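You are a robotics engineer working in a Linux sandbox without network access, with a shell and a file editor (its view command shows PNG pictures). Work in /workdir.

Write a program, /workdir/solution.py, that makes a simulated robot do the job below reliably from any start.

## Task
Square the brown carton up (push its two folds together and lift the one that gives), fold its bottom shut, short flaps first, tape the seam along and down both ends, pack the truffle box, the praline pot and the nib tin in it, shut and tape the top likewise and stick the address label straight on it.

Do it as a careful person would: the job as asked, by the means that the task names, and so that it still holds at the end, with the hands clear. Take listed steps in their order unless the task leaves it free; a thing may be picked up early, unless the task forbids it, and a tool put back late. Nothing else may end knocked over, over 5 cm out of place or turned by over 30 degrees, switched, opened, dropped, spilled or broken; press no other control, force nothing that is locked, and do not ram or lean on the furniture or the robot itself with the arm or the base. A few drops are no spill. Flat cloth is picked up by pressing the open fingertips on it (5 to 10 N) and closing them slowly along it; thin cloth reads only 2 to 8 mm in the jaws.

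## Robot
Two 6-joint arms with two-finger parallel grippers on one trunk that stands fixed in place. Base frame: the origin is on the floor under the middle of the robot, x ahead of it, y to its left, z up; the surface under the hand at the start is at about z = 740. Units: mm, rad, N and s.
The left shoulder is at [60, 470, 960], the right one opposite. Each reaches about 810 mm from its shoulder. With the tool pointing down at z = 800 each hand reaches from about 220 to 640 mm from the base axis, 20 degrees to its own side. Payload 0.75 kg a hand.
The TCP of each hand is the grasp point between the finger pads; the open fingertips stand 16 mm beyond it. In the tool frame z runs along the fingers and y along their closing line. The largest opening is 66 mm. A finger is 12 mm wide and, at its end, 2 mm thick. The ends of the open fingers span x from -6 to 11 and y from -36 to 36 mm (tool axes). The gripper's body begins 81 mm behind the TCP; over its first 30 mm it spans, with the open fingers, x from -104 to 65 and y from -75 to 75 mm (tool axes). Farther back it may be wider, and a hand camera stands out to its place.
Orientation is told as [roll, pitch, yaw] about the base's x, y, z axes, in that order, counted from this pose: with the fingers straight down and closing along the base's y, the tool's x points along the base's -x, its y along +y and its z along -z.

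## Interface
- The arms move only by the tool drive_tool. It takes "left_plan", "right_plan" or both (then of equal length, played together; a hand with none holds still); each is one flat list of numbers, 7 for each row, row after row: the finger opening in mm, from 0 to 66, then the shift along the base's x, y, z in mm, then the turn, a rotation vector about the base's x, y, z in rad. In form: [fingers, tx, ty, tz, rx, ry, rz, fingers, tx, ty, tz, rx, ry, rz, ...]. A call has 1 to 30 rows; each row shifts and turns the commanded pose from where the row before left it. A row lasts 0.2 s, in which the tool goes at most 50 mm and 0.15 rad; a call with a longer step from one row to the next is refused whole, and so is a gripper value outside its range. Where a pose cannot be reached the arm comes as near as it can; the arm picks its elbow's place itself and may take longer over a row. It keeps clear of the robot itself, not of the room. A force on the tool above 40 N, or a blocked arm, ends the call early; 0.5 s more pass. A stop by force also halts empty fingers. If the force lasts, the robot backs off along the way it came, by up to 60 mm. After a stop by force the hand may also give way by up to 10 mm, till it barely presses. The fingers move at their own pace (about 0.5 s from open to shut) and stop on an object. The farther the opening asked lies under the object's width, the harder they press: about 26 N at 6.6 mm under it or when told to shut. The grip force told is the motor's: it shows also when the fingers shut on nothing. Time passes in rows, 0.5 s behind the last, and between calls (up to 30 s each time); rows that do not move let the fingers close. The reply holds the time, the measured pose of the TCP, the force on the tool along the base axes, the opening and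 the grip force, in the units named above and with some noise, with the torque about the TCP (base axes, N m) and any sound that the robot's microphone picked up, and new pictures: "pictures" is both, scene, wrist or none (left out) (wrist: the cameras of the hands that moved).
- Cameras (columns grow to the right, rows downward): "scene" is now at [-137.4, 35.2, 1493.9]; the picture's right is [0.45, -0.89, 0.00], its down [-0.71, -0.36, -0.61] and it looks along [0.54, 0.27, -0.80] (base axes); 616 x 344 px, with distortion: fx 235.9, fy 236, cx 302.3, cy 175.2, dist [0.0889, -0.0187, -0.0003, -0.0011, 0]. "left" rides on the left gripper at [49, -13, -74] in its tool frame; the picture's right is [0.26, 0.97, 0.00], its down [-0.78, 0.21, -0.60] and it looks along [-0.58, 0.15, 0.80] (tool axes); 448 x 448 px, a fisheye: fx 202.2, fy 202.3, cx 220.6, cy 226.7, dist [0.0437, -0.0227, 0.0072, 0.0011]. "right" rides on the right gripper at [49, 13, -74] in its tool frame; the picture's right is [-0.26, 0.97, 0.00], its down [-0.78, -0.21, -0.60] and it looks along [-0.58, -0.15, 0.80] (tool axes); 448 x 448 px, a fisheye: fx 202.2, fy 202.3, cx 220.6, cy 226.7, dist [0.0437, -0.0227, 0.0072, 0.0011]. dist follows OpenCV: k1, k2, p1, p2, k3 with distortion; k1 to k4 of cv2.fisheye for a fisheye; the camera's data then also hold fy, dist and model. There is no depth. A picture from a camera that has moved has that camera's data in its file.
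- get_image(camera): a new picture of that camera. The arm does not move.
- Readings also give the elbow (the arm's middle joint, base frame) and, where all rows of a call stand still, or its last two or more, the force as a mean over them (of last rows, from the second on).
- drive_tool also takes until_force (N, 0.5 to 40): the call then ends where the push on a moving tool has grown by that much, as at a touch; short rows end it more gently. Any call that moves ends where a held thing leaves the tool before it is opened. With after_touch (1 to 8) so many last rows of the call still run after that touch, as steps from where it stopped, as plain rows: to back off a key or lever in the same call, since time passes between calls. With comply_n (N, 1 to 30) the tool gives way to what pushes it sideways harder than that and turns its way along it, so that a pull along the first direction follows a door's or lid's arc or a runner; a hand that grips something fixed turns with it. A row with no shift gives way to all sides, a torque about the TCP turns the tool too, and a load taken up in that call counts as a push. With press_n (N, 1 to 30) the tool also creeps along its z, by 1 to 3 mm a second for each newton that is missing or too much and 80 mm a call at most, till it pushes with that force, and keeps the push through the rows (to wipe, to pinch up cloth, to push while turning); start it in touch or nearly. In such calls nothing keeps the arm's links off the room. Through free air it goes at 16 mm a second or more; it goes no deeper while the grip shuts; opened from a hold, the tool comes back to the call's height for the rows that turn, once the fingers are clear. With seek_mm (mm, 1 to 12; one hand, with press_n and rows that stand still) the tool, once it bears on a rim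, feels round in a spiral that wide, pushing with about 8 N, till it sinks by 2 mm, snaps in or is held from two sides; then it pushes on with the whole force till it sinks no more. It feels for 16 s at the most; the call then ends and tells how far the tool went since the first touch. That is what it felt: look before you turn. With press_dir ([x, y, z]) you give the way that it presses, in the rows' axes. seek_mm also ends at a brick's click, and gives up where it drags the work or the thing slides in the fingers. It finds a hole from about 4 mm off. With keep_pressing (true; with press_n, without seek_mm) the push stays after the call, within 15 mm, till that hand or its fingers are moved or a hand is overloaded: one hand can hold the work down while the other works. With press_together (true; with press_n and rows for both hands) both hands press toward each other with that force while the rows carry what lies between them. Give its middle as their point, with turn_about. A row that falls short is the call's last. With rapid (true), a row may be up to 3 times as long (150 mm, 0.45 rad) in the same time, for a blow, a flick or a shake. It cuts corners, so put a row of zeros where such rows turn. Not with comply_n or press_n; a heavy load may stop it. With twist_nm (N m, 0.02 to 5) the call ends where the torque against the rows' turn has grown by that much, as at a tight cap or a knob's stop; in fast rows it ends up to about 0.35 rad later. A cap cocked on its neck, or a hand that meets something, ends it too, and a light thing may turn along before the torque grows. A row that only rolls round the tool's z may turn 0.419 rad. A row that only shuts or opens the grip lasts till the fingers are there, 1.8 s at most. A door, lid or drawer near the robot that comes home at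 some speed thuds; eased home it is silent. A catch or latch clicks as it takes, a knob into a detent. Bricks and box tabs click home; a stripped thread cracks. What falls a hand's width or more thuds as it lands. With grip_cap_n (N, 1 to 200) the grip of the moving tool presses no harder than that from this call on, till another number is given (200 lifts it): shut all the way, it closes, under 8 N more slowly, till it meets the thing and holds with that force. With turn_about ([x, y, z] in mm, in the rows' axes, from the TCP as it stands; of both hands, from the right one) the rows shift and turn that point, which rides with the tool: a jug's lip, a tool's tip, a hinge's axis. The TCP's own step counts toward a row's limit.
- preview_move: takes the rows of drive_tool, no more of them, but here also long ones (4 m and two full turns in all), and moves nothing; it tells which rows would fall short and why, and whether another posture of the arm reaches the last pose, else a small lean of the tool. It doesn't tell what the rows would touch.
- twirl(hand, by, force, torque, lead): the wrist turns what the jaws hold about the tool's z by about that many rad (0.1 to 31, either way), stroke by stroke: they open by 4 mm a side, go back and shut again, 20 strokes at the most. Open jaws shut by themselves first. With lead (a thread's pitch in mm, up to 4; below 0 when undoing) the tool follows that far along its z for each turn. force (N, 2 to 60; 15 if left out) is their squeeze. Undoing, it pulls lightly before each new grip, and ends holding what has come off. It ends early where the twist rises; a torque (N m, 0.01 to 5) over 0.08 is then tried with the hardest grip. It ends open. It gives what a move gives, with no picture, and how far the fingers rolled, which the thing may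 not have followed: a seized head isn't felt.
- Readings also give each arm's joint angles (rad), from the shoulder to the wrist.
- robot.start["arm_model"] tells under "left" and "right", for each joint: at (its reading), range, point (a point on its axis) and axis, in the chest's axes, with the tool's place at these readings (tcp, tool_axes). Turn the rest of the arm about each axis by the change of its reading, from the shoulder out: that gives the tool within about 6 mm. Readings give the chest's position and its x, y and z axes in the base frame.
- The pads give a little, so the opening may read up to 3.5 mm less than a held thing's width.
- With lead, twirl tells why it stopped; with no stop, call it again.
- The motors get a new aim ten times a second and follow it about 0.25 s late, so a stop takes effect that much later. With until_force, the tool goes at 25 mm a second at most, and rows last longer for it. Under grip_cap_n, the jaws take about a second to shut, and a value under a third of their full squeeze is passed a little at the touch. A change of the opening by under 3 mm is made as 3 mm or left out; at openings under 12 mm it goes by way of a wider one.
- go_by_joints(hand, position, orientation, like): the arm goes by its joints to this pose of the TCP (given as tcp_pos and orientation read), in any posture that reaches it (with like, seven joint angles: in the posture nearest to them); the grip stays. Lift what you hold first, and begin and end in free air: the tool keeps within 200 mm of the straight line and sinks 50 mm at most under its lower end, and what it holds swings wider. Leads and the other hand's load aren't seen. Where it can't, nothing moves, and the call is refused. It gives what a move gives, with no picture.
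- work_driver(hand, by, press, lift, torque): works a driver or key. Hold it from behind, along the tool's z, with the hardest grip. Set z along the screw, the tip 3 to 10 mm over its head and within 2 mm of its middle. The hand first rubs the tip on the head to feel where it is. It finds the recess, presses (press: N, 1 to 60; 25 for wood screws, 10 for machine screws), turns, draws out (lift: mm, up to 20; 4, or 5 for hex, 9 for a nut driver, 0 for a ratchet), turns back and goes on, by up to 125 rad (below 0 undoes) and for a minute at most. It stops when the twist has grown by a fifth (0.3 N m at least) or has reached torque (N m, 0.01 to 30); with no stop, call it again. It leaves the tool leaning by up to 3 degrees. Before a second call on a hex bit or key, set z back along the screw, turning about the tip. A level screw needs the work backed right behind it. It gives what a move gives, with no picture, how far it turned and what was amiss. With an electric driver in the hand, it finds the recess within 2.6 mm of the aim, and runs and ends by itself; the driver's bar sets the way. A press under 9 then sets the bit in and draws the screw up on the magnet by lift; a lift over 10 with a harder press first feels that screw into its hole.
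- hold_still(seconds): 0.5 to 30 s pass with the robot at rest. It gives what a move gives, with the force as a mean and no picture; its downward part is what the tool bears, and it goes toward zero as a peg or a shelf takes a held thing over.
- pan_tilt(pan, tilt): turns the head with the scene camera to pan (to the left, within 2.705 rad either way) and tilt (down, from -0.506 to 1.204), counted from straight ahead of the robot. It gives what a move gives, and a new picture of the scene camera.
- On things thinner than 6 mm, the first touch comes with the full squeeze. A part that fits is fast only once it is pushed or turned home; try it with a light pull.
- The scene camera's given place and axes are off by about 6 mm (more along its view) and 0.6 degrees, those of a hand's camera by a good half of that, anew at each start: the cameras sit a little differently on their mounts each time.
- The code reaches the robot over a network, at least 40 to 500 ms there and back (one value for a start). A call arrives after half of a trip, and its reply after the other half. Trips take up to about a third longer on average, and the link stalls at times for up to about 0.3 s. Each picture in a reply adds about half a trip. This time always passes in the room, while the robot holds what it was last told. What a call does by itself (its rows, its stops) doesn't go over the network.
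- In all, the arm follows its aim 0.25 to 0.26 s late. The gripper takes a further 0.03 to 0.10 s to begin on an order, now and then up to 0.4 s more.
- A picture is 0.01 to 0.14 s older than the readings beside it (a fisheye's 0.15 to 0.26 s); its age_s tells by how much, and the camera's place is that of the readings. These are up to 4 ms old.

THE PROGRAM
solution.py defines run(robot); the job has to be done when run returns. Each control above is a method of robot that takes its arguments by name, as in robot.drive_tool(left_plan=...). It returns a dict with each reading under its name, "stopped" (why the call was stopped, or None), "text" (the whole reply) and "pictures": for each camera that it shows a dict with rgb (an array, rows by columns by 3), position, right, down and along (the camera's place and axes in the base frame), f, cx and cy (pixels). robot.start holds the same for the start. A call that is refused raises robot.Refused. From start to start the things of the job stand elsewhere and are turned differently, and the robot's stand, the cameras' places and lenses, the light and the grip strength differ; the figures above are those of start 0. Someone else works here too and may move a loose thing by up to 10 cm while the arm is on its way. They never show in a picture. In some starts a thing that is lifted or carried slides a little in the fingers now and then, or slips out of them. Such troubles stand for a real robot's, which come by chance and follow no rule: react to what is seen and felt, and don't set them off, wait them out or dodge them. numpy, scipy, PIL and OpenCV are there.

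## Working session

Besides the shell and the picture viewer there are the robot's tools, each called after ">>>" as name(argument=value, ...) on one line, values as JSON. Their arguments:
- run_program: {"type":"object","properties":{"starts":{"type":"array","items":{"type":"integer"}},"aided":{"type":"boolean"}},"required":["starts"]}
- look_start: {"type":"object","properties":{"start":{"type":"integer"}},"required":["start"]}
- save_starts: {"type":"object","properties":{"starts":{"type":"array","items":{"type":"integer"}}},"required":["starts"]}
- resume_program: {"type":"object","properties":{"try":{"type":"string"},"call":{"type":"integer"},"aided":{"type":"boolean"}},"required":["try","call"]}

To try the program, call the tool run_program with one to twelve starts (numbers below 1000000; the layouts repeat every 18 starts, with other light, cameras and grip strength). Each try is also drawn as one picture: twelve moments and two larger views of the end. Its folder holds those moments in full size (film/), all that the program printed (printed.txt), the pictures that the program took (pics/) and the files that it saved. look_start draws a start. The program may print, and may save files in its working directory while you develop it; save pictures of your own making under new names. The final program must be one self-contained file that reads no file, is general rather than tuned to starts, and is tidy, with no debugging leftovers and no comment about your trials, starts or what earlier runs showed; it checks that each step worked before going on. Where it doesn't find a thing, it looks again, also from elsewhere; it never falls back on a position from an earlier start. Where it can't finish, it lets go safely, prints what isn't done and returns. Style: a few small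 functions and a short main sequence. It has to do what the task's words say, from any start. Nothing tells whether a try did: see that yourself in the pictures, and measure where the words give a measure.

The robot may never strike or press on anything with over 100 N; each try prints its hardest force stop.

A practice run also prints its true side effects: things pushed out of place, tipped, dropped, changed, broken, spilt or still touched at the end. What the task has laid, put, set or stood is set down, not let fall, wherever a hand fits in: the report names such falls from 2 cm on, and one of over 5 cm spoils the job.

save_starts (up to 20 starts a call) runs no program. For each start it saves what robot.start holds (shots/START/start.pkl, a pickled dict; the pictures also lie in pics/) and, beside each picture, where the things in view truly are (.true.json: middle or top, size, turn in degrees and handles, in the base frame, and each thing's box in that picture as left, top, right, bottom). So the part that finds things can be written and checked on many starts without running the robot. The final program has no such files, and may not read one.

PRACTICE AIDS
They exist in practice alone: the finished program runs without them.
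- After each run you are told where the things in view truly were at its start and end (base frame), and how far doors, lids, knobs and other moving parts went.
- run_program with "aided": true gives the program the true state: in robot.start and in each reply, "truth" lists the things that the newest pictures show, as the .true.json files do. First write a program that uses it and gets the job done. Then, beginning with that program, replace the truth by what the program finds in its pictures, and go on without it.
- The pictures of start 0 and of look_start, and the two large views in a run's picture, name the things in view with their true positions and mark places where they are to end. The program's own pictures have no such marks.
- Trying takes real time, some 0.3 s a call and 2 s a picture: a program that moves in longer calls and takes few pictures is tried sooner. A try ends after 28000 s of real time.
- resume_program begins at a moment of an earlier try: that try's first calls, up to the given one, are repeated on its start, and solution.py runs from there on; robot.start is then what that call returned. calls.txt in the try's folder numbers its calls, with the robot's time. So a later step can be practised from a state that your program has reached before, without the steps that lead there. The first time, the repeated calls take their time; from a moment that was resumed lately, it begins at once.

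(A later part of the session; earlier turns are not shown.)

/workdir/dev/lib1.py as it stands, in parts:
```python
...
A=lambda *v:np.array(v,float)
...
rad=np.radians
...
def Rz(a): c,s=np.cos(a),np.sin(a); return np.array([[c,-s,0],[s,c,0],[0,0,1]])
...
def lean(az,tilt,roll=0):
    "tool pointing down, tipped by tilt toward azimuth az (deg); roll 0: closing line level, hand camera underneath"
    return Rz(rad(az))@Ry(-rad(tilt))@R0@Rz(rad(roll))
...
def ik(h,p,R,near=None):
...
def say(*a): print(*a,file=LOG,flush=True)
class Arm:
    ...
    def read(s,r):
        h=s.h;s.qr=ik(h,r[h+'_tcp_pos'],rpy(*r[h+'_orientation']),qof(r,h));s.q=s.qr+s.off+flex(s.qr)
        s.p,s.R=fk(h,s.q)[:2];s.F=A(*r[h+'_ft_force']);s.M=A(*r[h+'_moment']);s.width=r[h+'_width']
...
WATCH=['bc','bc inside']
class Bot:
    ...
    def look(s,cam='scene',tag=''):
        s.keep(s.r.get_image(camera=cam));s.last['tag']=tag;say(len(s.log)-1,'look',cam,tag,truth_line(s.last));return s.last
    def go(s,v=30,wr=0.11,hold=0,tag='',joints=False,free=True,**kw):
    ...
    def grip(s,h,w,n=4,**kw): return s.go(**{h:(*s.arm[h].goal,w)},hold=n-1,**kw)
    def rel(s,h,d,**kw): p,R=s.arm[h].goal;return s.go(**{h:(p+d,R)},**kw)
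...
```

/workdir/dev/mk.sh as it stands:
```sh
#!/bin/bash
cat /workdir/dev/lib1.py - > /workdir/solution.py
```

View /tmp/m.png

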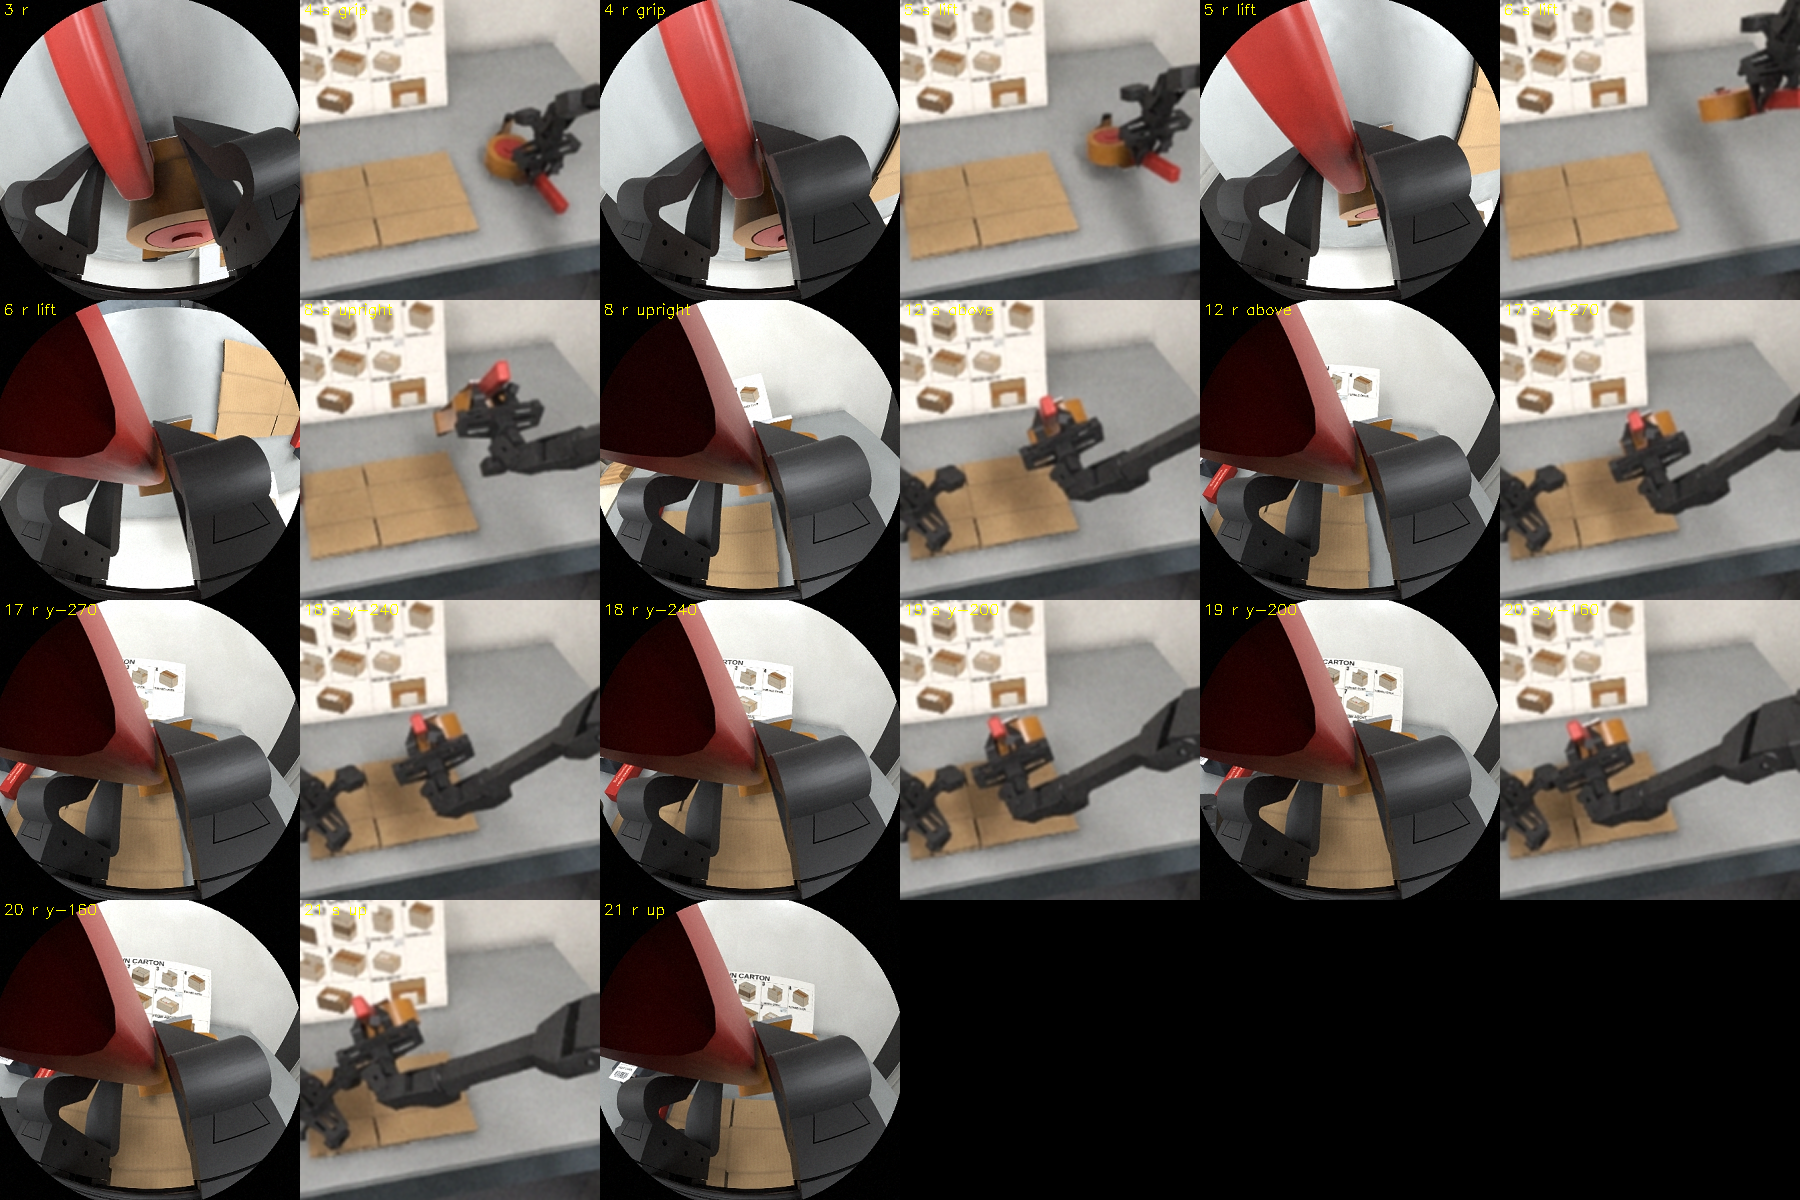

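```bash
cd /workdir
cat > dev/e2.py <<'EOF'
WATCH[:]=['red tape gun','bc inside']
GAM=rad(33)
GT=np.c_[A(-np.cos(GAM),0,-np.sin(GAM)),Y,A(np.sin(GAM),0,-np.cos(GAM))]  # tool axes in gun frame
GP=A(-45,-17,-5)
RO=A(141.5,-51,0)
def tip(p,R,*w): return (A(*p)-16*R[:,2],R,*w)
def gunR(al,phi):
    w=-Rz(rad(al))[:,0];return np.c_[-Z,np.cross(w,-Z),w]@Rz(-rad(phi))
def gun(p,al,phi):
    G=gunR(al,phi);return (A(*p)+G@(GP-RO),G@GT)
def inhand(b):
    t=b.T['red tape gun'];c=A(*t['centre']);h=A(*t['handles'][0]);d=(c-h)@b.R.R
    say('    gun c in tool',(c-b.R.p)@b.R.R,'expect',-GP@GT,'gam %.1f yaw %.1f'%(np.degrees(np.arctan2(d[2],-d[0])),np.degrees(np.arcsin(d[1]/np.linalg.norm(d)))-10.3),'M',b.R.M)
def pick(b):
    G=Rz(rad(10));g=A(504,-466,769)+G@GP;D=G@GT
    b.go(right=(g+Z*100,D,50),left=(A(330,150,950),lean(-90,5),66),tag='over',joints=True)
    b.go(right=(g+Z*20,D),v=15,hold=2)
    b.go(right=(g,D),v=5,hold=2,pictures='wrist')
    b.grip('right',0,pictures='wrist',tag='grip',free=False);inhand(b)
    b.rel('right',Z*60,v=8,hold=3,pictures='wrist',tag='lift',free=False);inhand(b)
    b.rel('right',Z*150,v=20,hold=10,pictures='wrist',tag='lift');inhand(b)
def main(b):
    b.r.pan_tilt(pan=-0.2,tilt=0.9)
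    pick(b)
    b.go(right=gun(A(480,-290,830),0,-20),joints=True,wr=.08,hold=2,pictures='both',tag='upright');inhand(b);say(b.R.q)
    LL=lean(-80,25)
    b.go(left=tip(A(430,0,860),LL))
    b.go(left=tip(A(430,0,765),LL),v=15)
    b.go(left=tip(A(430,0,745),LL),v=4,free=False)
    def see(tag): b.look('left',tag);inhand(b)
    b.go(right=gun(A(480,-290,785),0,-20),v=15,hold=2);see('above')
    for z in(770,765,760,755):
        b.go(right=gun(A(480,-290,z),0,-20),v=4,hold=2,free=False)
    see('down')
    for y in(-270,-240,-200):
        b.go(right=gun(A(480,y,755),0,-20),v=8,hold=2,free=False);see('y%d'%y)
    b.go(right=gun(A(480,-200,810),0,-20),v=8,hold=2,free=False);see('up');b.look()
    b.go(right=gun(A(480,-200,810),0,30),v=8,hold=2,free=False);see('tilt');b.look()
    b.go(right=gun(A(480,-150,830),0,50),v=8,hold=2,free=False);see('tilt');b.look()
    b.go(right=gun(A(480,-250,900),0,0),v=8,hold=2,free=False);see('away');b.look()
EOF
dev/mk.sh < dev/e2.py; python3 - <<'EOF'
import sys; sys.path.insert(0,'/workdir/dev')
from lib1 import *
exec(open('/workdir/dev/e2.py').read())
for phi in(-20,0,30,50):
    p,R=gun(A(480,-200,810),0,phi);print(phi,p,ik('right',p,R))
EOF
```

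```text
-20 [ 485.   -168.16  996.88] [ 0.92  0.33  1.67 -1.19  1.   -1.78]
0 [ 485.  -234.   996.5] [ 0.74  0.1   1.99 -1.28  0.63 -1.46]
30 [ 485.   -322.69  954.51] [ 0.35  0.    2.35 -3.04  0.29  0.52]
50 [ 485.   -364.72  903.83] [0.08 0.21 2.46 2.63 0.78 1.2 ]
```

```bash
cd /workdir; ls; ls dev runs; cat dev/lib1.py
```

```text
dev
pics
runs
shots
solution.py
start0
dev:
cam.py
e1.py
e2.py
fit0.py
fit1.py
lib0.py
lib1.py
mk.sh
mont.py
plot.py
pnp0.py
servo0.py
servo1.py
show.py
tc.py

runs:
002_start1
003_start0
004_start0
005_start0
005_start16
006_start0
007_start0
008_start0
009_start0
010_start0
import numpy as np, cv2, json, pickle
from scipy.spatial.transform import Rotation as Rot
np.set_printoptions(precision=2,suppress=True,linewidth=200)
R0=np.diag([-1.,1,-1])
A=lambda *v:np.array(v,float)
X,Y,Z=np.eye(3)
rad=np.radians
def rv(v): return Rot.from_rotvec(v).as_matrix()
def lg(R): return Rot.from_matrix(R).as_rotvec()
def Rx(a): c,s=np.cos(a),np.sin(a); return np.array([[1,0,0],[0,c,-s],[0,s,c]])
def Ry(a): c,s=np.cos(a),np.sin(a); return np.array([[c,0,s],[0,1,0],[-s,0,c]])
def Rz(a): c,s=np.cos(a),np.sin(a); return np.array([[c,-s,0],[s,c,0],[0,0,1]])
def rpy(r,p,y): return Rz(y)@Ry(p)@Rx(r)@R0
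def to_rpy(R): return Rot.from_matrix(R@R0).as_euler('xyz')
def unit(v): v=np.array(v,float); return v/np.linalg.norm(v)
def frame(z,y=None,x=None):
    z=unit(z)
    if y is None: y=np.cross(z,x)
    y=np.array(y,float);y=unit(y-z*(y@z))
    return np.c_[np.cross(y,z),y,z]
def lean(az,tilt,roll=0):
    "tool pointing down, tipped by tilt toward azimuth az (deg); roll 0: closing line level, hand camera underneath"
    return Rz(rad(az))@Ry(-rad(tilt))@R0@Rz(rad(roll))
SG={'left':-1,'right':1}
UP,BEND,FORE,HAND=305.9,0.1961,300.,200.
LO=A(-3.054,-1.815,0.25,-3.054,-1.832,-3.054);HI=A(3.054,1.2217,3.106,3.054,2.199,3.054)
def sh(h): return A(60,-470*SG[h],960)
def fk(h,q):
    s=SG[h];B=Rz(s*q[0])
    e=sh(h)+(B@Ry(q[1]+BEND))[:,2]*UP; F=B@Ry(q[1]+q[2]); w=e+F[:,2]*FORE
    R=F@Rz(s*q[3])@Ry(q[4])@Rz(s*q[5])
    return w+R[:,2]*HAND,R,e,w
def wrap(a): return (a+np.pi)%(2*np.pi)-np.pi
def ik(h,p,R,near=None):
    s=SG[h];w=np.array(p,float)-R[:,2]*HAND-sh(h);d=np.linalg.norm(w)
    az=np.arctan2(w[1],w[0]);el=np.arccos(w[2]/d);d=min(d,UP+FORE-.01)
    q2=el-np.arccos((UP**2+d*d-FORE**2)/(2*UP*d))-BEND
    q3=np.pi-np.arccos((UP**2+FORE**2-d*d)/(2*UP*FORE))+BEND
    M=(Rz(az)@Ry(q2+q3)).T@R
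    a,b,c=np.arctan2(M[1,2],M[0,2]),np.arccos(np.clip(M[2,2],-1,1)),np.arctan2(M[2,1],-M[2,0])
    Q=[A(s*az,q2,q3,s*a,b,s*c),A(s*az,q2,q3,wrap(s*a+np.pi),-b,wrap(s*c+np.pi))]
    if near is None: return Q[0]
    return min((near+wrap(q-near) for q in Q),key=lambda q:abs(q-near).sum())
def margin(q): return float(np.min(np.minimum(q-LO,HI-q)))
def qof(r,h): return np.delete(np.array(r[h+'_joint angles'],float),2)
def levers(q):
    a,b=np.sin(q[1]+BEND),np.sin(q[1]+q[2]);cb=np.cos(q[1]+q[2])
    t=np.sin(q[4])*np.cos(q[3])*cb+np.cos(q[4])*b
    return a,b,t,-np.sin(q[4])*np.sin(q[3])*b,np.cos(q[4])*np.cos(q[3])*b+np.sin(q[4])*cb
def flex(q):
    a,b,t,r,w=levers(q); return A(0,-7.3*a-3.6*b-2.6*t,-8*b+3.4*t,-3*r,-3*w,0)/1000
def sag(q):
    a,b,t,r,w=levers(q); return A(0,a+17.5*b+1.2*t,10.2*b+10*t,9*r,0,0)/1000
FRIC=A(1.5,13,5,3,3,3)/1000
CAL0={'right':A(0.0201,0.0204,-0.009,-0.0836,0.0182,-0.0175),'left':A(0.0064,0.0199,-0.0009,0.0169,-0.044,0.0422)}
LOG=open('log.txt','w') if __name__!='lib1' else None
def say(*a): print(*a,file=LOG,flush=True)
class Arm:
    def __init__(s,h,r,off):
        s.h=h;s.off=off;s.dir=np.zeros(6);s.w=float(r[h+'_width']);s.read(r);s.sync()
    def read(s,r):
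        h=s.h;s.qr=ik(h,r[h+'_tcp_pos'],rpy(*r[h+'_orientation']),qof(r,h));s.q=s.qr+s.off+flex(s.qr)
        s.p,s.R=fk(h,s.q)[:2];s.F=A(*r[h+'_ft_force']);s.M=A(*r[h+'_moment']);s.width=r[h+'_width']
    def sync(s,measured=False):
        s.aim=s.q.copy();s.cmd=fk(s.h,s.qr if measured else s.qr-sag(s.qr)+FRIC*s.dir)[:2]
    @property
    def goal(s): return fk(s.h,s.aim)[:2]
    def row(s,q):
        s.dir=np.clip(s.dir+(q-s.aim)/.003,-1,1);s.aim=q
        p,R=fk(s.h,q-s.off-flex(q)-sag(q)+FRIC*s.dir)[:2]
        d=np.r_[p-s.cmd[0],lg(R@s.cmd[1].T)];d/=max(1,np.linalg.norm(d[:3])/49.5,np.linalg.norm(d[3:])/.149)
        s.cmd=(s.cmd[0]+d[:3],rv(d[3:])@s.cmd[1]);return [s.w,*d]
def truth_line(r):
    T={t['name'].replace('brown carton','bc'):t for t in r.get('truth') or []};o=[]
    for n,t in T.items():
        if 'now' in t: o.append('%s=%.0f'%(''.join(w[0] for w in n.split()[1:]),t['now']))
    for n in WATCH:
        if n in T: t=T[n];o.append('%s %s y%.0f t%s'%(n,np.array(t.get('centre',t.get('top'))).astype(int),t['yaw'],t.get('tilt','')))
    return ' '.join(o)
WATCH=['bc','bc inside']
class Bot:
    def __init__(s,robot,cal=CAL0):
        s.r=robot;s.last=dict(robot.start);s.log=[s.last];s.T={}
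        s.arm={h:Arm(h,robot.start,cal[h]) for h in SG};s.L,s.R=s.arm['left'],s.arm['right'];s.n0=0
        for t in robot.start.get('truth') or []: s.T[t['name']]=t
    def keep(s,r):
        r=dict(r);s.last=r;s.log.append(r)
        for h,a in s.arm.items():
            if h+'_tcp_pos' in r: a.read(r);r['q_'+h]=a.q
        for t in r.get('truth') or []: s.T[t['name']]=t
        for l in r['text'].split('\n'):
            if not l.startswith(('left_','right_','time_s','chest','head pan','stops so','left joints','right joints','pictures')) and l: say('   >>',l[:230])
        return r
    def save(s): pickle.dump(s.log,open('log.pkl','wb'))
    def look(s,cam='scene',tag=''):
        s.keep(s.r.get_image(camera=cam));s.last['tag']=tag;say(len(s.log)-1,'look',cam,tag,truth_line(s.last));return s.last
    def go(s,v=30,wr=0.11,hold=0,tag='',joints=False,free=True,**kw):
        "targets: (p,R[,width]) or a list of them"
        tg={h:kw.pop(h) for h in SG if h in kw};tg={h:t if isinstance(t,list) else [t] for h,t in tg.items()}
        rows={h:[] for h in tg};bad={}
        for k in range(len(next(iter(tg.values())))):
            seg={};n=1
            for h,t in tg.items():
                a=s.arm[h];p0,Ra=a.goal;dp=np.array(t[k][0],float)-p0;dr=lg(t[k][1]@Ra.T)
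                if len(t[k])>2: a.w=t[k][2]
                seg[h]=(p0,Ra,dp,dr,a.aim.copy(),ik(h,t[k][0],t[k][1]));n=max(n,int(np.ceil(max(np.linalg.norm(dp)/v,np.linalg.norm(dr)/wr)-1e-6)))
                if joints: n=max(n,int(np.ceil(np.linalg.norm(seg[h][5]-a.aim)/wr)))
            for h,(p0,Ra,dp,dr,qa,qb) in seg.items():
                a=s.arm[h]
                for i in range(1,n+1):
                    q=qa+(qb-qa)*i/n if joints else ik(h,p0+dp*i/n,rv(dr*i/n)@Ra,a.aim)
                    if margin(q-a.off)<0: bad[h]=q
                    rows[h].append(a.row(q))
        if bad: raise RuntimeError('limits %s %s'%(tag,bad))
        for h in tg: rows[h]+=[[s.arm[h].w]+[0]*6]*hold
        N=len(rows[h])
        for i in range(0,N,30):
            k=dict(kw)
            if i+30<N: k.pop('pictures',None)
            r=s.keep(s.r.drive_tool(**{h+'_plan':[float(x) for r in rows[h][i:i+30] for x in r] for h in tg},**k));r['tag']=tag
            cut=r['stopped'] or 'out of reach' in r['text']
            if cut: break
        o=''
        for h in tg:
            a=s.arm[h];p,R=a.goal
            o+=' %s %s e%s %.1fd F%s w%.1f'%(h[0].upper(),np.round(a.p).astype(int),np.round(a.p-p,1),np.degrees(np.linalg.norm(lg(a.R@R.T))),np.round(a.F).astype(int),a.width)
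            if cut or 'press_n' in kw: a.sync(True)
            elif free is True or free==h: a.cmd=(a.cmd[0]+.8*(a.p-p),rv(.6*lg(a.R@R.T))@a.cmd[1])
        say(len(s.log)-1,tag,'t%.0f'%r['time_s'],o,'|',truth_line(r) if kw.get('pictures') else '');return r
    def grip(s,h,w,n=4,**kw): return s.go(**{h:(*s.arm[h].goal,w)},hold=n-1,**kw)
    def rel(s,h,d,**kw): p,R=s.arm[h].goal;return s.go(**{h:(p+d,R)},**kw)
def run(robot):
    b=Bot(robot)
    try: main(b)
    except Exception:
        import traceback;say(traceback.format_exc())
    b.save()
```

```bash
cd /workdir; cat dev/e2.py; echo ------; cat dev/e1.py; echo -----; cat dev/show.py; cat dev/mk.sh
```

```text
WATCH[:]=['red tape gun','bc inside']
GAM=rad(33)
GT=np.c_[A(-np.cos(GAM),0,-np.sin(GAM)),Y,A(np.sin(GAM),0,-np.cos(GAM))]  # tool axes in gun frame
GP=A(-45,-17,-5)
RO=A(141.5,-51,0)
def tip(p,R,*w): return (A(*p)-16*R[:,2],R,*w)
def gunR(al,phi):
    w=-Rz(rad(al))[:,0];return np.c_[-Z,np.cross(w,-Z),w]@Rz(-rad(phi))
def gun(p,al,phi):
    G=gunR(al,phi);return (A(*p)+G@(GP-RO),G@GT)
def inhand(b):
    t=b.T['red tape gun'];c=A(*t['centre']);h=A(*t['handles'][0]);d=(c-h)@b.R.R
    say('    gun c in tool',(c-b.R.p)@b.R.R,'expect',-GP@GT,'gam %.1f yaw %.1f'%(np.degrees(np.arctan2(d[2],-d[0])),np.degrees(np.arcsin(d[1]/np.linalg.norm(d)))-10.3),'M',b.R.M)
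def pick(b):
    G=Rz(rad(10));g=A(504,-466,769)+G@GP;D=G@GT
    b.go(right=(g+Z*100,D,50),left=(A(330,150,950),lean(-90,5),66),tag='over',joints=True)
    b.go(right=(g+Z*20,D),v=15,hold=2)
    b.go(right=(g,D),v=5,hold=2,pictures='wrist')
    b.grip('right',0,pictures='wrist',tag='grip',free=False);inhand(b)
    b.rel('right',Z*60,v=8,hold=3,pictures='wrist',tag='lift',free=False);inhand(b)
    b.rel('right',Z*150,v=20,hold=10,pictures='wrist',tag='lift');inhand(b)
def main(b):
    b.r.pan_tilt(pan=-0.2,tilt=0.9)
    pick(b)
    b.go(right=gun(A(480,-290,830),0,-20),joints=True,wr=.08,hold=2,pictures='both',tag='upright');inhand(b);say(b.R.q)
    LL=lean(-80,25)
    b.go(left=tip(A(430,0,860),LL))
    b.go(left=tip(A(430,0,765),LL),v=15)
    b.go(left=tip(A(430,0,745),LL),v=4,free=False)
    def see(tag): b.look('left',tag);inhand(b)
    b.go(right=gun(A(480,-290,785),0,-20),v=15,hold=2);see('above')
    for z in(770,765,760,755):
        b.go(right=gun(A(480,-290,z),0,-20),v=4,hold=2,free=False)
    see('down')
    for y in(-270,-240,-200):
        b.go(right=gun(A(480,y,755),0,-20),v=8,hold=2,free=False);see('y%d'%y)
    b.go(right=gun(A(480,-200,810),0,-20),v=8,hold=2,free=False);see('up');b.look()
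    b.go(right=gun(A(480,-200,810),0,30),v=8,hold=2,free=False);see('tilt');b.look()
    b.go(right=gun(A(480,-150,830),0,50),v=8,hold=2,free=False);see('tilt');b.look()
    b.go(right=gun(A(480,-250,900),0,0),v=8,hold=2,free=False);see('away');b.look()
------
def tip(p,R,*w): return (A(*p)-16*R[:,2],R,*w)
def main(b):
    b.r.pan_tilt(pan=-0.2,tilt=0.95)
    D=lean(90,0,90)
    b.go(right=(A(460,-180,830),D,66),left=(A(330,150,950),lean(-90,5),66),tag='over',joints=True)
    b.go(right=(A(460,-180,775),D),v=15,hold=2)
    b.go(right=(A(460,-180,764),D),v=4,hold=2,free=False)
    b.go(right=(A(350,-190,764),D),v=15,tag='drag',free=False)
    b.go(right=(A(350,-190,850),D),pictures='scene')
    t=b.T['brown carton back wall'];c=A(*t['pivot']);say(t)
    u=unit((A(*t['centre'])-c)*A(1,1,0));c[2]=740
    RL=lean(-90,5);RR=lean(90,30)
    lf=c+u*370
    b.go(right=tip(c-u*20+Z*50,RR),left=tip(lf+u*15+Z*100,RL),tag='near',joints=True)
    b.go(right=tip(c-u*15+Z*15,RR),left=tip(lf+u*15+Z*15,RL),v=10,hold=2)
    b.go(right=tip(c-u*15+Z*5,RR),left=tip(lf+u*15+Z*2,RL),v=4,hold=2)
    b.go(right=tip(c+u*0+Z*5,RR),left=tip(lf+u*5+Z*2,RL),v=4,hold=2,pictures='both',tag='squeeze',free=False)
    for a in(5,10,20,35,50,70,90,100):
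        k=147*(1-np.cos(rad(a)))
        b.go(right=tip(c+u*(2+k*.2)+Z*(147*np.sin(rad(a))-4),RR),left=tip(lf+u*(5-k*.8)+Z*4,lean(-90,5+min(k,90)*.55)),v=6,pictures='scene',tag='a%d'%a,free=False)
    b.rel('right',-u*60,v=15,pictures='scene',tag='off')
    b.r.hold_still(seconds=5);b.look()
-----
# show.py run [cam] [idx...] : montage of logged pictures (scene cropped round the work)
import sys,glob,pickle,cv2,numpy as np
sys.path.insert(0,'/workdir/dev')
from cam import proj
import os
run=sorted(glob.glob('/workdir/runs/*'+sys.argv[1]+'*'))[-1] if sys.argv[1]!='-' else sorted(glob.glob('/workdir/runs/*'))[-1]
cams=sys.argv[2].split(',') if len(sys.argv)>2 else ['scene'];idx=[int(a) for a in sys.argv[3:]]
L=pickle.load(open(run+'/log.pkl','rb'));ims=[];S=int(os.environ.get('S',390));W=int(os.environ.get('W',85))
for i,r in enumerate(L):
    if (idx and i not in idx) or (not idx and i==0): continue
    for cam in cams:
        c=(r.get('pictures') or {}).get(cam)
        if c is None: continue
        im=c['rgb'][:,:,::-1]
        if cam=='scene':
            u=proj(c,eval(os.environ.get('C','[400,-120,850]')));im=cv2.getRectSubPix(np.ascontiguousarray(im),(2*W,2*W),(float(u[0]),float(u[1])))
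        im=cv2.resize(im,(S,S),interpolation=cv2.INTER_CUBIC);cv2.putText(im,'%d %s %s'%(i,cam[0],r.get('tag','')),(3,14),0,.5,(0,255,255),1);ims.append(im)
cols=min(len(ims),int(os.environ.get('N',4)))
while len(ims)%cols: ims.append(ims[0]*0)
cv2.imwrite('/tmp/m.png',np.vstack([np.hstack(ims[i:i+cols]) for i in range(0,len(ims),cols)]))
#!/bin/bash
cat /workdir/dev/lib1.py - > /workdir/solution.py
```

View /workdir/start0/pics/000_scene.png

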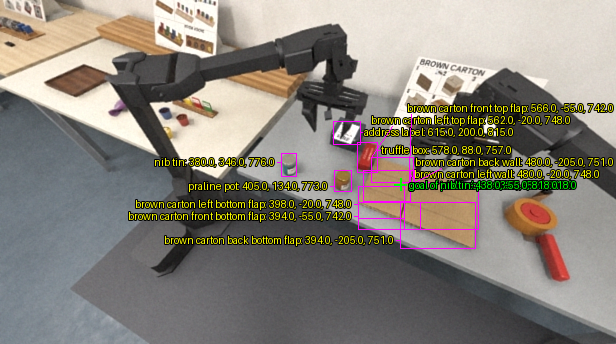

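>>> run_program(starts=[0], aided=true)

```text
start 0: the program ran to its end; ended at 56 s after 31 calls; force stops 0; side effects: order box left bottom is still touched; order gun is still touched; picture: runs/011_start0/film.png
truly, at the start (base frame, mm): truffle box middle [578.0, 88.0, 757.0], turned 3.0 degrees; brown carton inside top [438.0, -55.0, 818.0], turned -90.0 degrees; praline pot middle [405.0, 134.0, 773.0], turned 6.0 degrees; nib tin middle [380.0, 346.0, 776.0], turned 5.0 degrees; address label middle [615.0, 200.0, 815.0], turned -90.0 degrees; brown carton left bottom flap middle [398.0, -20.0, 748.0], turned to 0.0 degrees (shut 90.0, open 0.0); brown carton front bottom flap middle [394.0, -55.0, 742.0], turned to 0.0 degrees (shut 90.0, open 0.0); brown carton back bottom flap middle [394.0, -205.0, 751.0], turned to 0.0 degrees (shut 90.0, open 0.0); brown carton left wall middle [480.0, -20.0, 748.0], turned to 2.0 degrees (shut 90.0, open 0.0); brown carton back wall middle [480.0, -205.0, 751.0], turned to 178.0 degrees (shut 90.0, open 0.0); brown carton left top flap middle [562.0, -20.0, 748.0], turned to 0.0 degrees (shut 90.0, open 0.0); brown carton front top flap middle [566.0, -55.0, 742.0], turned to 0.0 degrees (shut 90.0, open 0.0)
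truly, at the end (base frame, mm): brown carton middle [481.0, -56.0, 742.0], turned -90.0 degrees; truffle box middle [578.0, 88.0, 757.0], turned 3.0 degrees; brown carton inside top [439.0, -56.0, 818.0], turned -90.0 degrees; praline pot middle [405.0, 134.0, 773.0], turned 6.0 degrees; nib tin middle [380.0, 346.0, 776.0], turned 5.0 degrees; address label middle [615.0, 200.0, 815.0], turned -90.0 degrees; brown carton left bottom flap middle [398.0, -21.0, 748.0], turned to 0.4 degrees (shut 90.0, open 0.0); brown carton left wall middle [481.0, -21.0, 748.0], turned to 2.0 degrees (shut 90.0, open 0.0); red tape gun middle [484.0, -312.0, 907.0], turned 82.0 degrees; brown carton front bottom flap middle [394.0, -56.0, 742.0], turned to -0.0 degrees (shut 90.0, open 0.0); brown carton left top flap middle [563.0, -21.0, 748.0], turned to 0.0 degrees (shut 90.0, open 0.0); brown carton front top flap middle [567.0, -56.0, 742.0], turned to 0.0 degrees (shut 90.0, open 0.0); brown carton back bottom flap middle [394.0, -206.0, 751.0], turned to 0.0 degrees (shut 90.0, open 0.0); brown carton back wall middle [481.0, -206.0, 751.0], turned to 178.0 degrees (shut 90.0, open 0.0); brown carton back top flap middle [567.0, -206.0, 751.0], turned to 0.0 degrees (shut 90.0, open 0.0); label feeder middle [641.0, 200.0, 777.0], turned -90.0 degrees
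truly, parts that move: brown carton left bottom flap turns from 90 (shut) to 0 (open) degrees: 0 at the start, 0 to 0.4 on the way, 0.4 at the end; brown carton front bottom flap turns from 90 (shut) to 0 (open) degrees: 0 at the start, 0 to 0 on the way, -0 at the end; brown carton back bottom flap turns from 90 (shut) to 0 (open) degrees: 0 at the start, 0 to 0 on the way, 0 at the end; brown carton left wall turns from 90 (shut) to 0 (open) degrees: 2 at the start, 2 to 2 on the way, 2 at the end; brown carton back wall turns from 90 (shut) to 0 (open) degrees: 178 at the start, 178 to 178 on the way, 178 at the end; brown carton left top flap turns from 90 (shut) to 0 (open) degrees: 0 at the start, 0 to 0 on the way, 0 at the end; brown carton front top flap turns from 90 (shut) to 0 (open) degrees: 0 at the start, 0 to 0 on the way, 0 at the end; brown carton back top flap turns from 90 (shut) to 0 (open) degrees: 0 at the start, 0 to 0 on the way, 0 at the end
```

```bash
cd /workdir; cat $(ls -d runs/*|tail -1)/log.txt; python3 dev/show.py - left
```

```text
1 over t8  L [331 149 949] e[ 0.6 -1.4 -0.9] 0.6d F[ 2 -1  2] w66.0 R [ 466 -489  865] e[3.6 1.7 0.7] 0.4d F[ 6 -1 -2] w49.9 | 
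2  t10  R [ 459 -492  778] e[-3.8 -1.1 -6.2] 0.7d F[-1  0  3] w49.9 | 
3  t12  R [ 463 -492  763] e[ 0.2 -1.5 -1.1] 0.8d F[-3  0  4] w49.9 | rw=2 lbf=0 bw=178 bbf=0 btf=0 fbf=0 lw=2 ltf=0 red tape gun [ 504 -466  769] y10 t0 bc inside [438 -55 818] y-90 t
4 grip t13  R [ 464 -491  763] e[ 1.4 -0.7 -0.9] 0.4d F[-2 -1  2] w21.8 | rw=2 rtf=-0 lbf=0 bw=178 bbf=0 btf=0 fbf=0 lw=2 ltf=0 red tape gun [ 505 -463  769] y9 t0 bc inside [438 -55 818] y-90 t
    gun c in tool [-41.08  20.95  19.66] expect [-40.46  17.    20.32] gam 33.0 yaw -0.4 M [0.01 0.21 0.11]
5 lift t16  R [ 461 -490  823] e[-1.3  0.5 -0.6] 0.6d F[ 3  0 -6] w21.8 | rw=2 rbf=-0 lbf=0 rtf=-0 bw=178 bbf=0 fbf=0 btf=0 lw=2 ltf=0 red tape gun [ 502 -460  825] y10 t6 bc inside [438 -55 818] y-90 t
    gun c in tool [-39.16  22.16  23.2 ] expect [-40.46  17.    20.32] gam 38.2 yaw 0.2 M [-0.28  0.23 -0.01]
6 lift t20  R [ 462 -491  975] e[-0.8 -0.7  1. ] 0.5d F[ 2  0 -9] w21.8 | lbf=0 fbf=0 lw=2 rw=2 rbf=-0 rtf=-0 ltf=0 bw=178 bbf=0 red tape gun [ 502 -459  975] y10 t6 bc inside [438 -55 818] y-90 t
    gun c in tool [-38.15  24.61  24.38] expect [-40.46  17.    20.32] gam 38.2 yaw 0.3 M [-0.12  0.14 -0.05]
8 upright t29  R [ 486 -257 1014] e[ 1.4  1.5 -2.7] 1.6d F[-4 -4 -4] w21.8 | bw=178 lbf=0 btf=0 bbf=0 fbf=0 lw=2 ltf=0 red tape gun [ 485 -283  977] y-77 t94 bc inside [438 -55 818] y-90 t
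    gun c in tool [-36.87  12.73  23.54] expect [-40.46  17.    20.32] gam 38.6 yaw 0.4 M [0.38 0.1  0.06]
[ 0.77  0.11  1.91 -1.21  0.87 -1.81]
9  t32  L [428   9 872] e[-0.8  1.9 -2.4] 0.5d F[-6  6  0] w66.0 | 
10  t33  L [431   5 780] e[ 2.  -1.3  0.4] 0.4d F[ 1 -1  4] w66.0 | 
11  t35  L [429   4 764] e[ 0.6 -2.5  4.4] 0.6d F[-2  2  8] w66.0 | 
12  t37  R [ 485 -257  974] e[-0.3  0.9  1.6] 0.6d F[ 0  1 -1] w21.8 | 
   >> taken
13 look left above lbf=0 lw=2 fbf=-0 ltf=0 ftf=0 bbf=0 bw=178 btf=0 red tape gun [ 484 -284  937] y-75 t95 bc inside [438 -56 818] y-90 t
    gun c in tool [-36.57  13.    23.29] expect [-40.46  17.    20.32] gam 38.3 yaw -0.1 M [ 0.15  0.02 -0.19]
14  t38  R [ 485 -257  955] e[ 0.1  1.2 -1.9] 0.2d F[-1 -1 -2] w21.8 | 
15  t40  R [ 485 -257  952] e[ 0.2  1.2 -0.1] 0.3d F[0 0 0] w21.8 | 
16  t41  R [ 486 -256  952] e[1.1 2.2 4.7] 0.7d F[2 0 3] w21.8 | 
17  t42  R [ 487 -254  951] e[2.1 3.9 8.9] 1.8d F[0 0 7] w21.8 | 
   >> taken
18 look left down lbf=0 lw=2 fbf=-0 ltf=0 ftf=0 bw=178 bbf=0 btf=0 red tape gun [ 487 -282  916] y-74 t95 bc inside [438 -56 819] y-90 t
    gun c in tool [-36.26  13.6   21.98] expect [-40.46  17.    20.32] gam 37.7 yaw 0.4 M [-0.07  0.14 -0.14]
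19  t44  R [ 489 -240  950] e[ 4.  -2.2  8. ] 2.4d F[-2 -4  6] w21.8 | 
   >> taken
20 look left y-270 lbf=0 lw=2 fbf=-0 ltf=0 ftf=0 bw=178 btf=0 bbf=0 red tape gun [ 489 -269  915] y-76 t95 bc inside [438 -56 819] y-90 t
    gun c in tool [-36.72  13.55  22.48] expect [-40.46  17.    20.32] gam 37.1 yaw 0.3 M [-0.29  0.02  0.13]
21  t46  R [ 489 -210  950] e[ 4.3 -1.5  8.3] 2.2d F[-3 -5  5] w21.8 | 
   >> taken
22 look left y-240 lbf=0 lw=2 fbf=-0 ltf=0 ftf=0 bw=178 btf=0 bbf=0 red tape gun [ 489 -238  915] y-77 t94 bc inside [438 -56 818] y-90 t
    gun c in tool [-36.89  13.09  22.53] expect [-40.46  17.    20.32] gam 37.4 yaw 0.3 M [-0.27 -0.13  0.15]
23  t48  R [ 489 -169  950] e[ 3.8 -0.8  8.2] 2.7d F[-4 -6  4] w21.8 | 
   >> taken
24 look left y-200 lbf=0 lw=2 fbf=-0 ltf=0 ftf=0 bw=178 btf=0 bbf=0 red tape gun [ 489 -198  915] y-76 t94 bc inside [438 -56 818] y-90 t
    gun c in tool [-36.99  13.64  22.8 ] expect [-40.46  17.    20.32] gam 37.0 yaw 0.6 M [-0.29  0.05  0.11]
25  t51  R [ 484 -168  991] e[-1.3  0.4 -5.4] 0.3d F[ 2  1 -9] w21.8 | 
   >> taken
26 look left up lbf=0 lw=2 fbf=-0 ltf=0 ftf=0 bbf=0 bw=178 btf=0 red tape gun [ 482 -196  954] y-79 t93 bc inside [439 -56 818] y-90 t
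    gun c in tool [-38.49  13.6   23.12] expect [-40.46  17.    20.32] gam 36.9 yaw 0.4 M [ 0.23 -0.04  0.15]
   >> taken
27 look scene  lbf=0 lw=2 fbf=-0 ltf=0 ftf=0 bbf=0 bw=178 btf=0 red tape gun [ 482 -196  954] y-79 t93 bc inside [439 -56 818] y-90 t
28  t56  R [ 486 -323  954] e[ 1.2 -0.1 -0.3] 1.6d F[ 7  3 -7] w21.8 | 
   >> taken
29 look left tilt lbf=0 lw=2 fbf=-0 ltf=0 ftf=0 bbf=0 bw=178 btf=0 red tape gun [ 484 -312  907] y82 t94 bc inside [439 -56 818] y-90 t
    gun c in tool [-40.32  12.99  23.57] expect [-40.46  17.    20.32] gam 36.7 yaw 0.4 M [-0.06  0.21  0.01]
   >> taken
30 look scene  lbf=0 lw=2 fbf=-0 ltf=0 ftf=0 bbf=0 bw=178 btf=0 red tape gun [ 484 -312  907] y82 t94 bc inside [439 -56 818] y-90 t
Traceback (most recent call last):
  File "solution.py", line 134, in run
    try: main(b)
         ~~~~^^^
  File "solution.py", line 176, in main
    b.go(right=gun(A(480,-150,830),0,50),v=8,hold=2,free=False);see('tilt');b.look()
    ~~~~^^^^^^^^^^^^^^^^^^^^^^^^^^^^^^^^^^^^^^^^^^^^^^^^^^^^^^^
  File "solution.py", line 114, in go
    if bad: raise RuntimeError('limits %s %s'%(tag,bad))
            ^^^^^^^^^^^^^^^^^^^^^^^^^^^^^^^^^^^^^^^^^^^^
RuntimeError: limits  {'right': array([ 0.27,  0.16,  2.42, -3.43,  0.66,  1.12])}
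```

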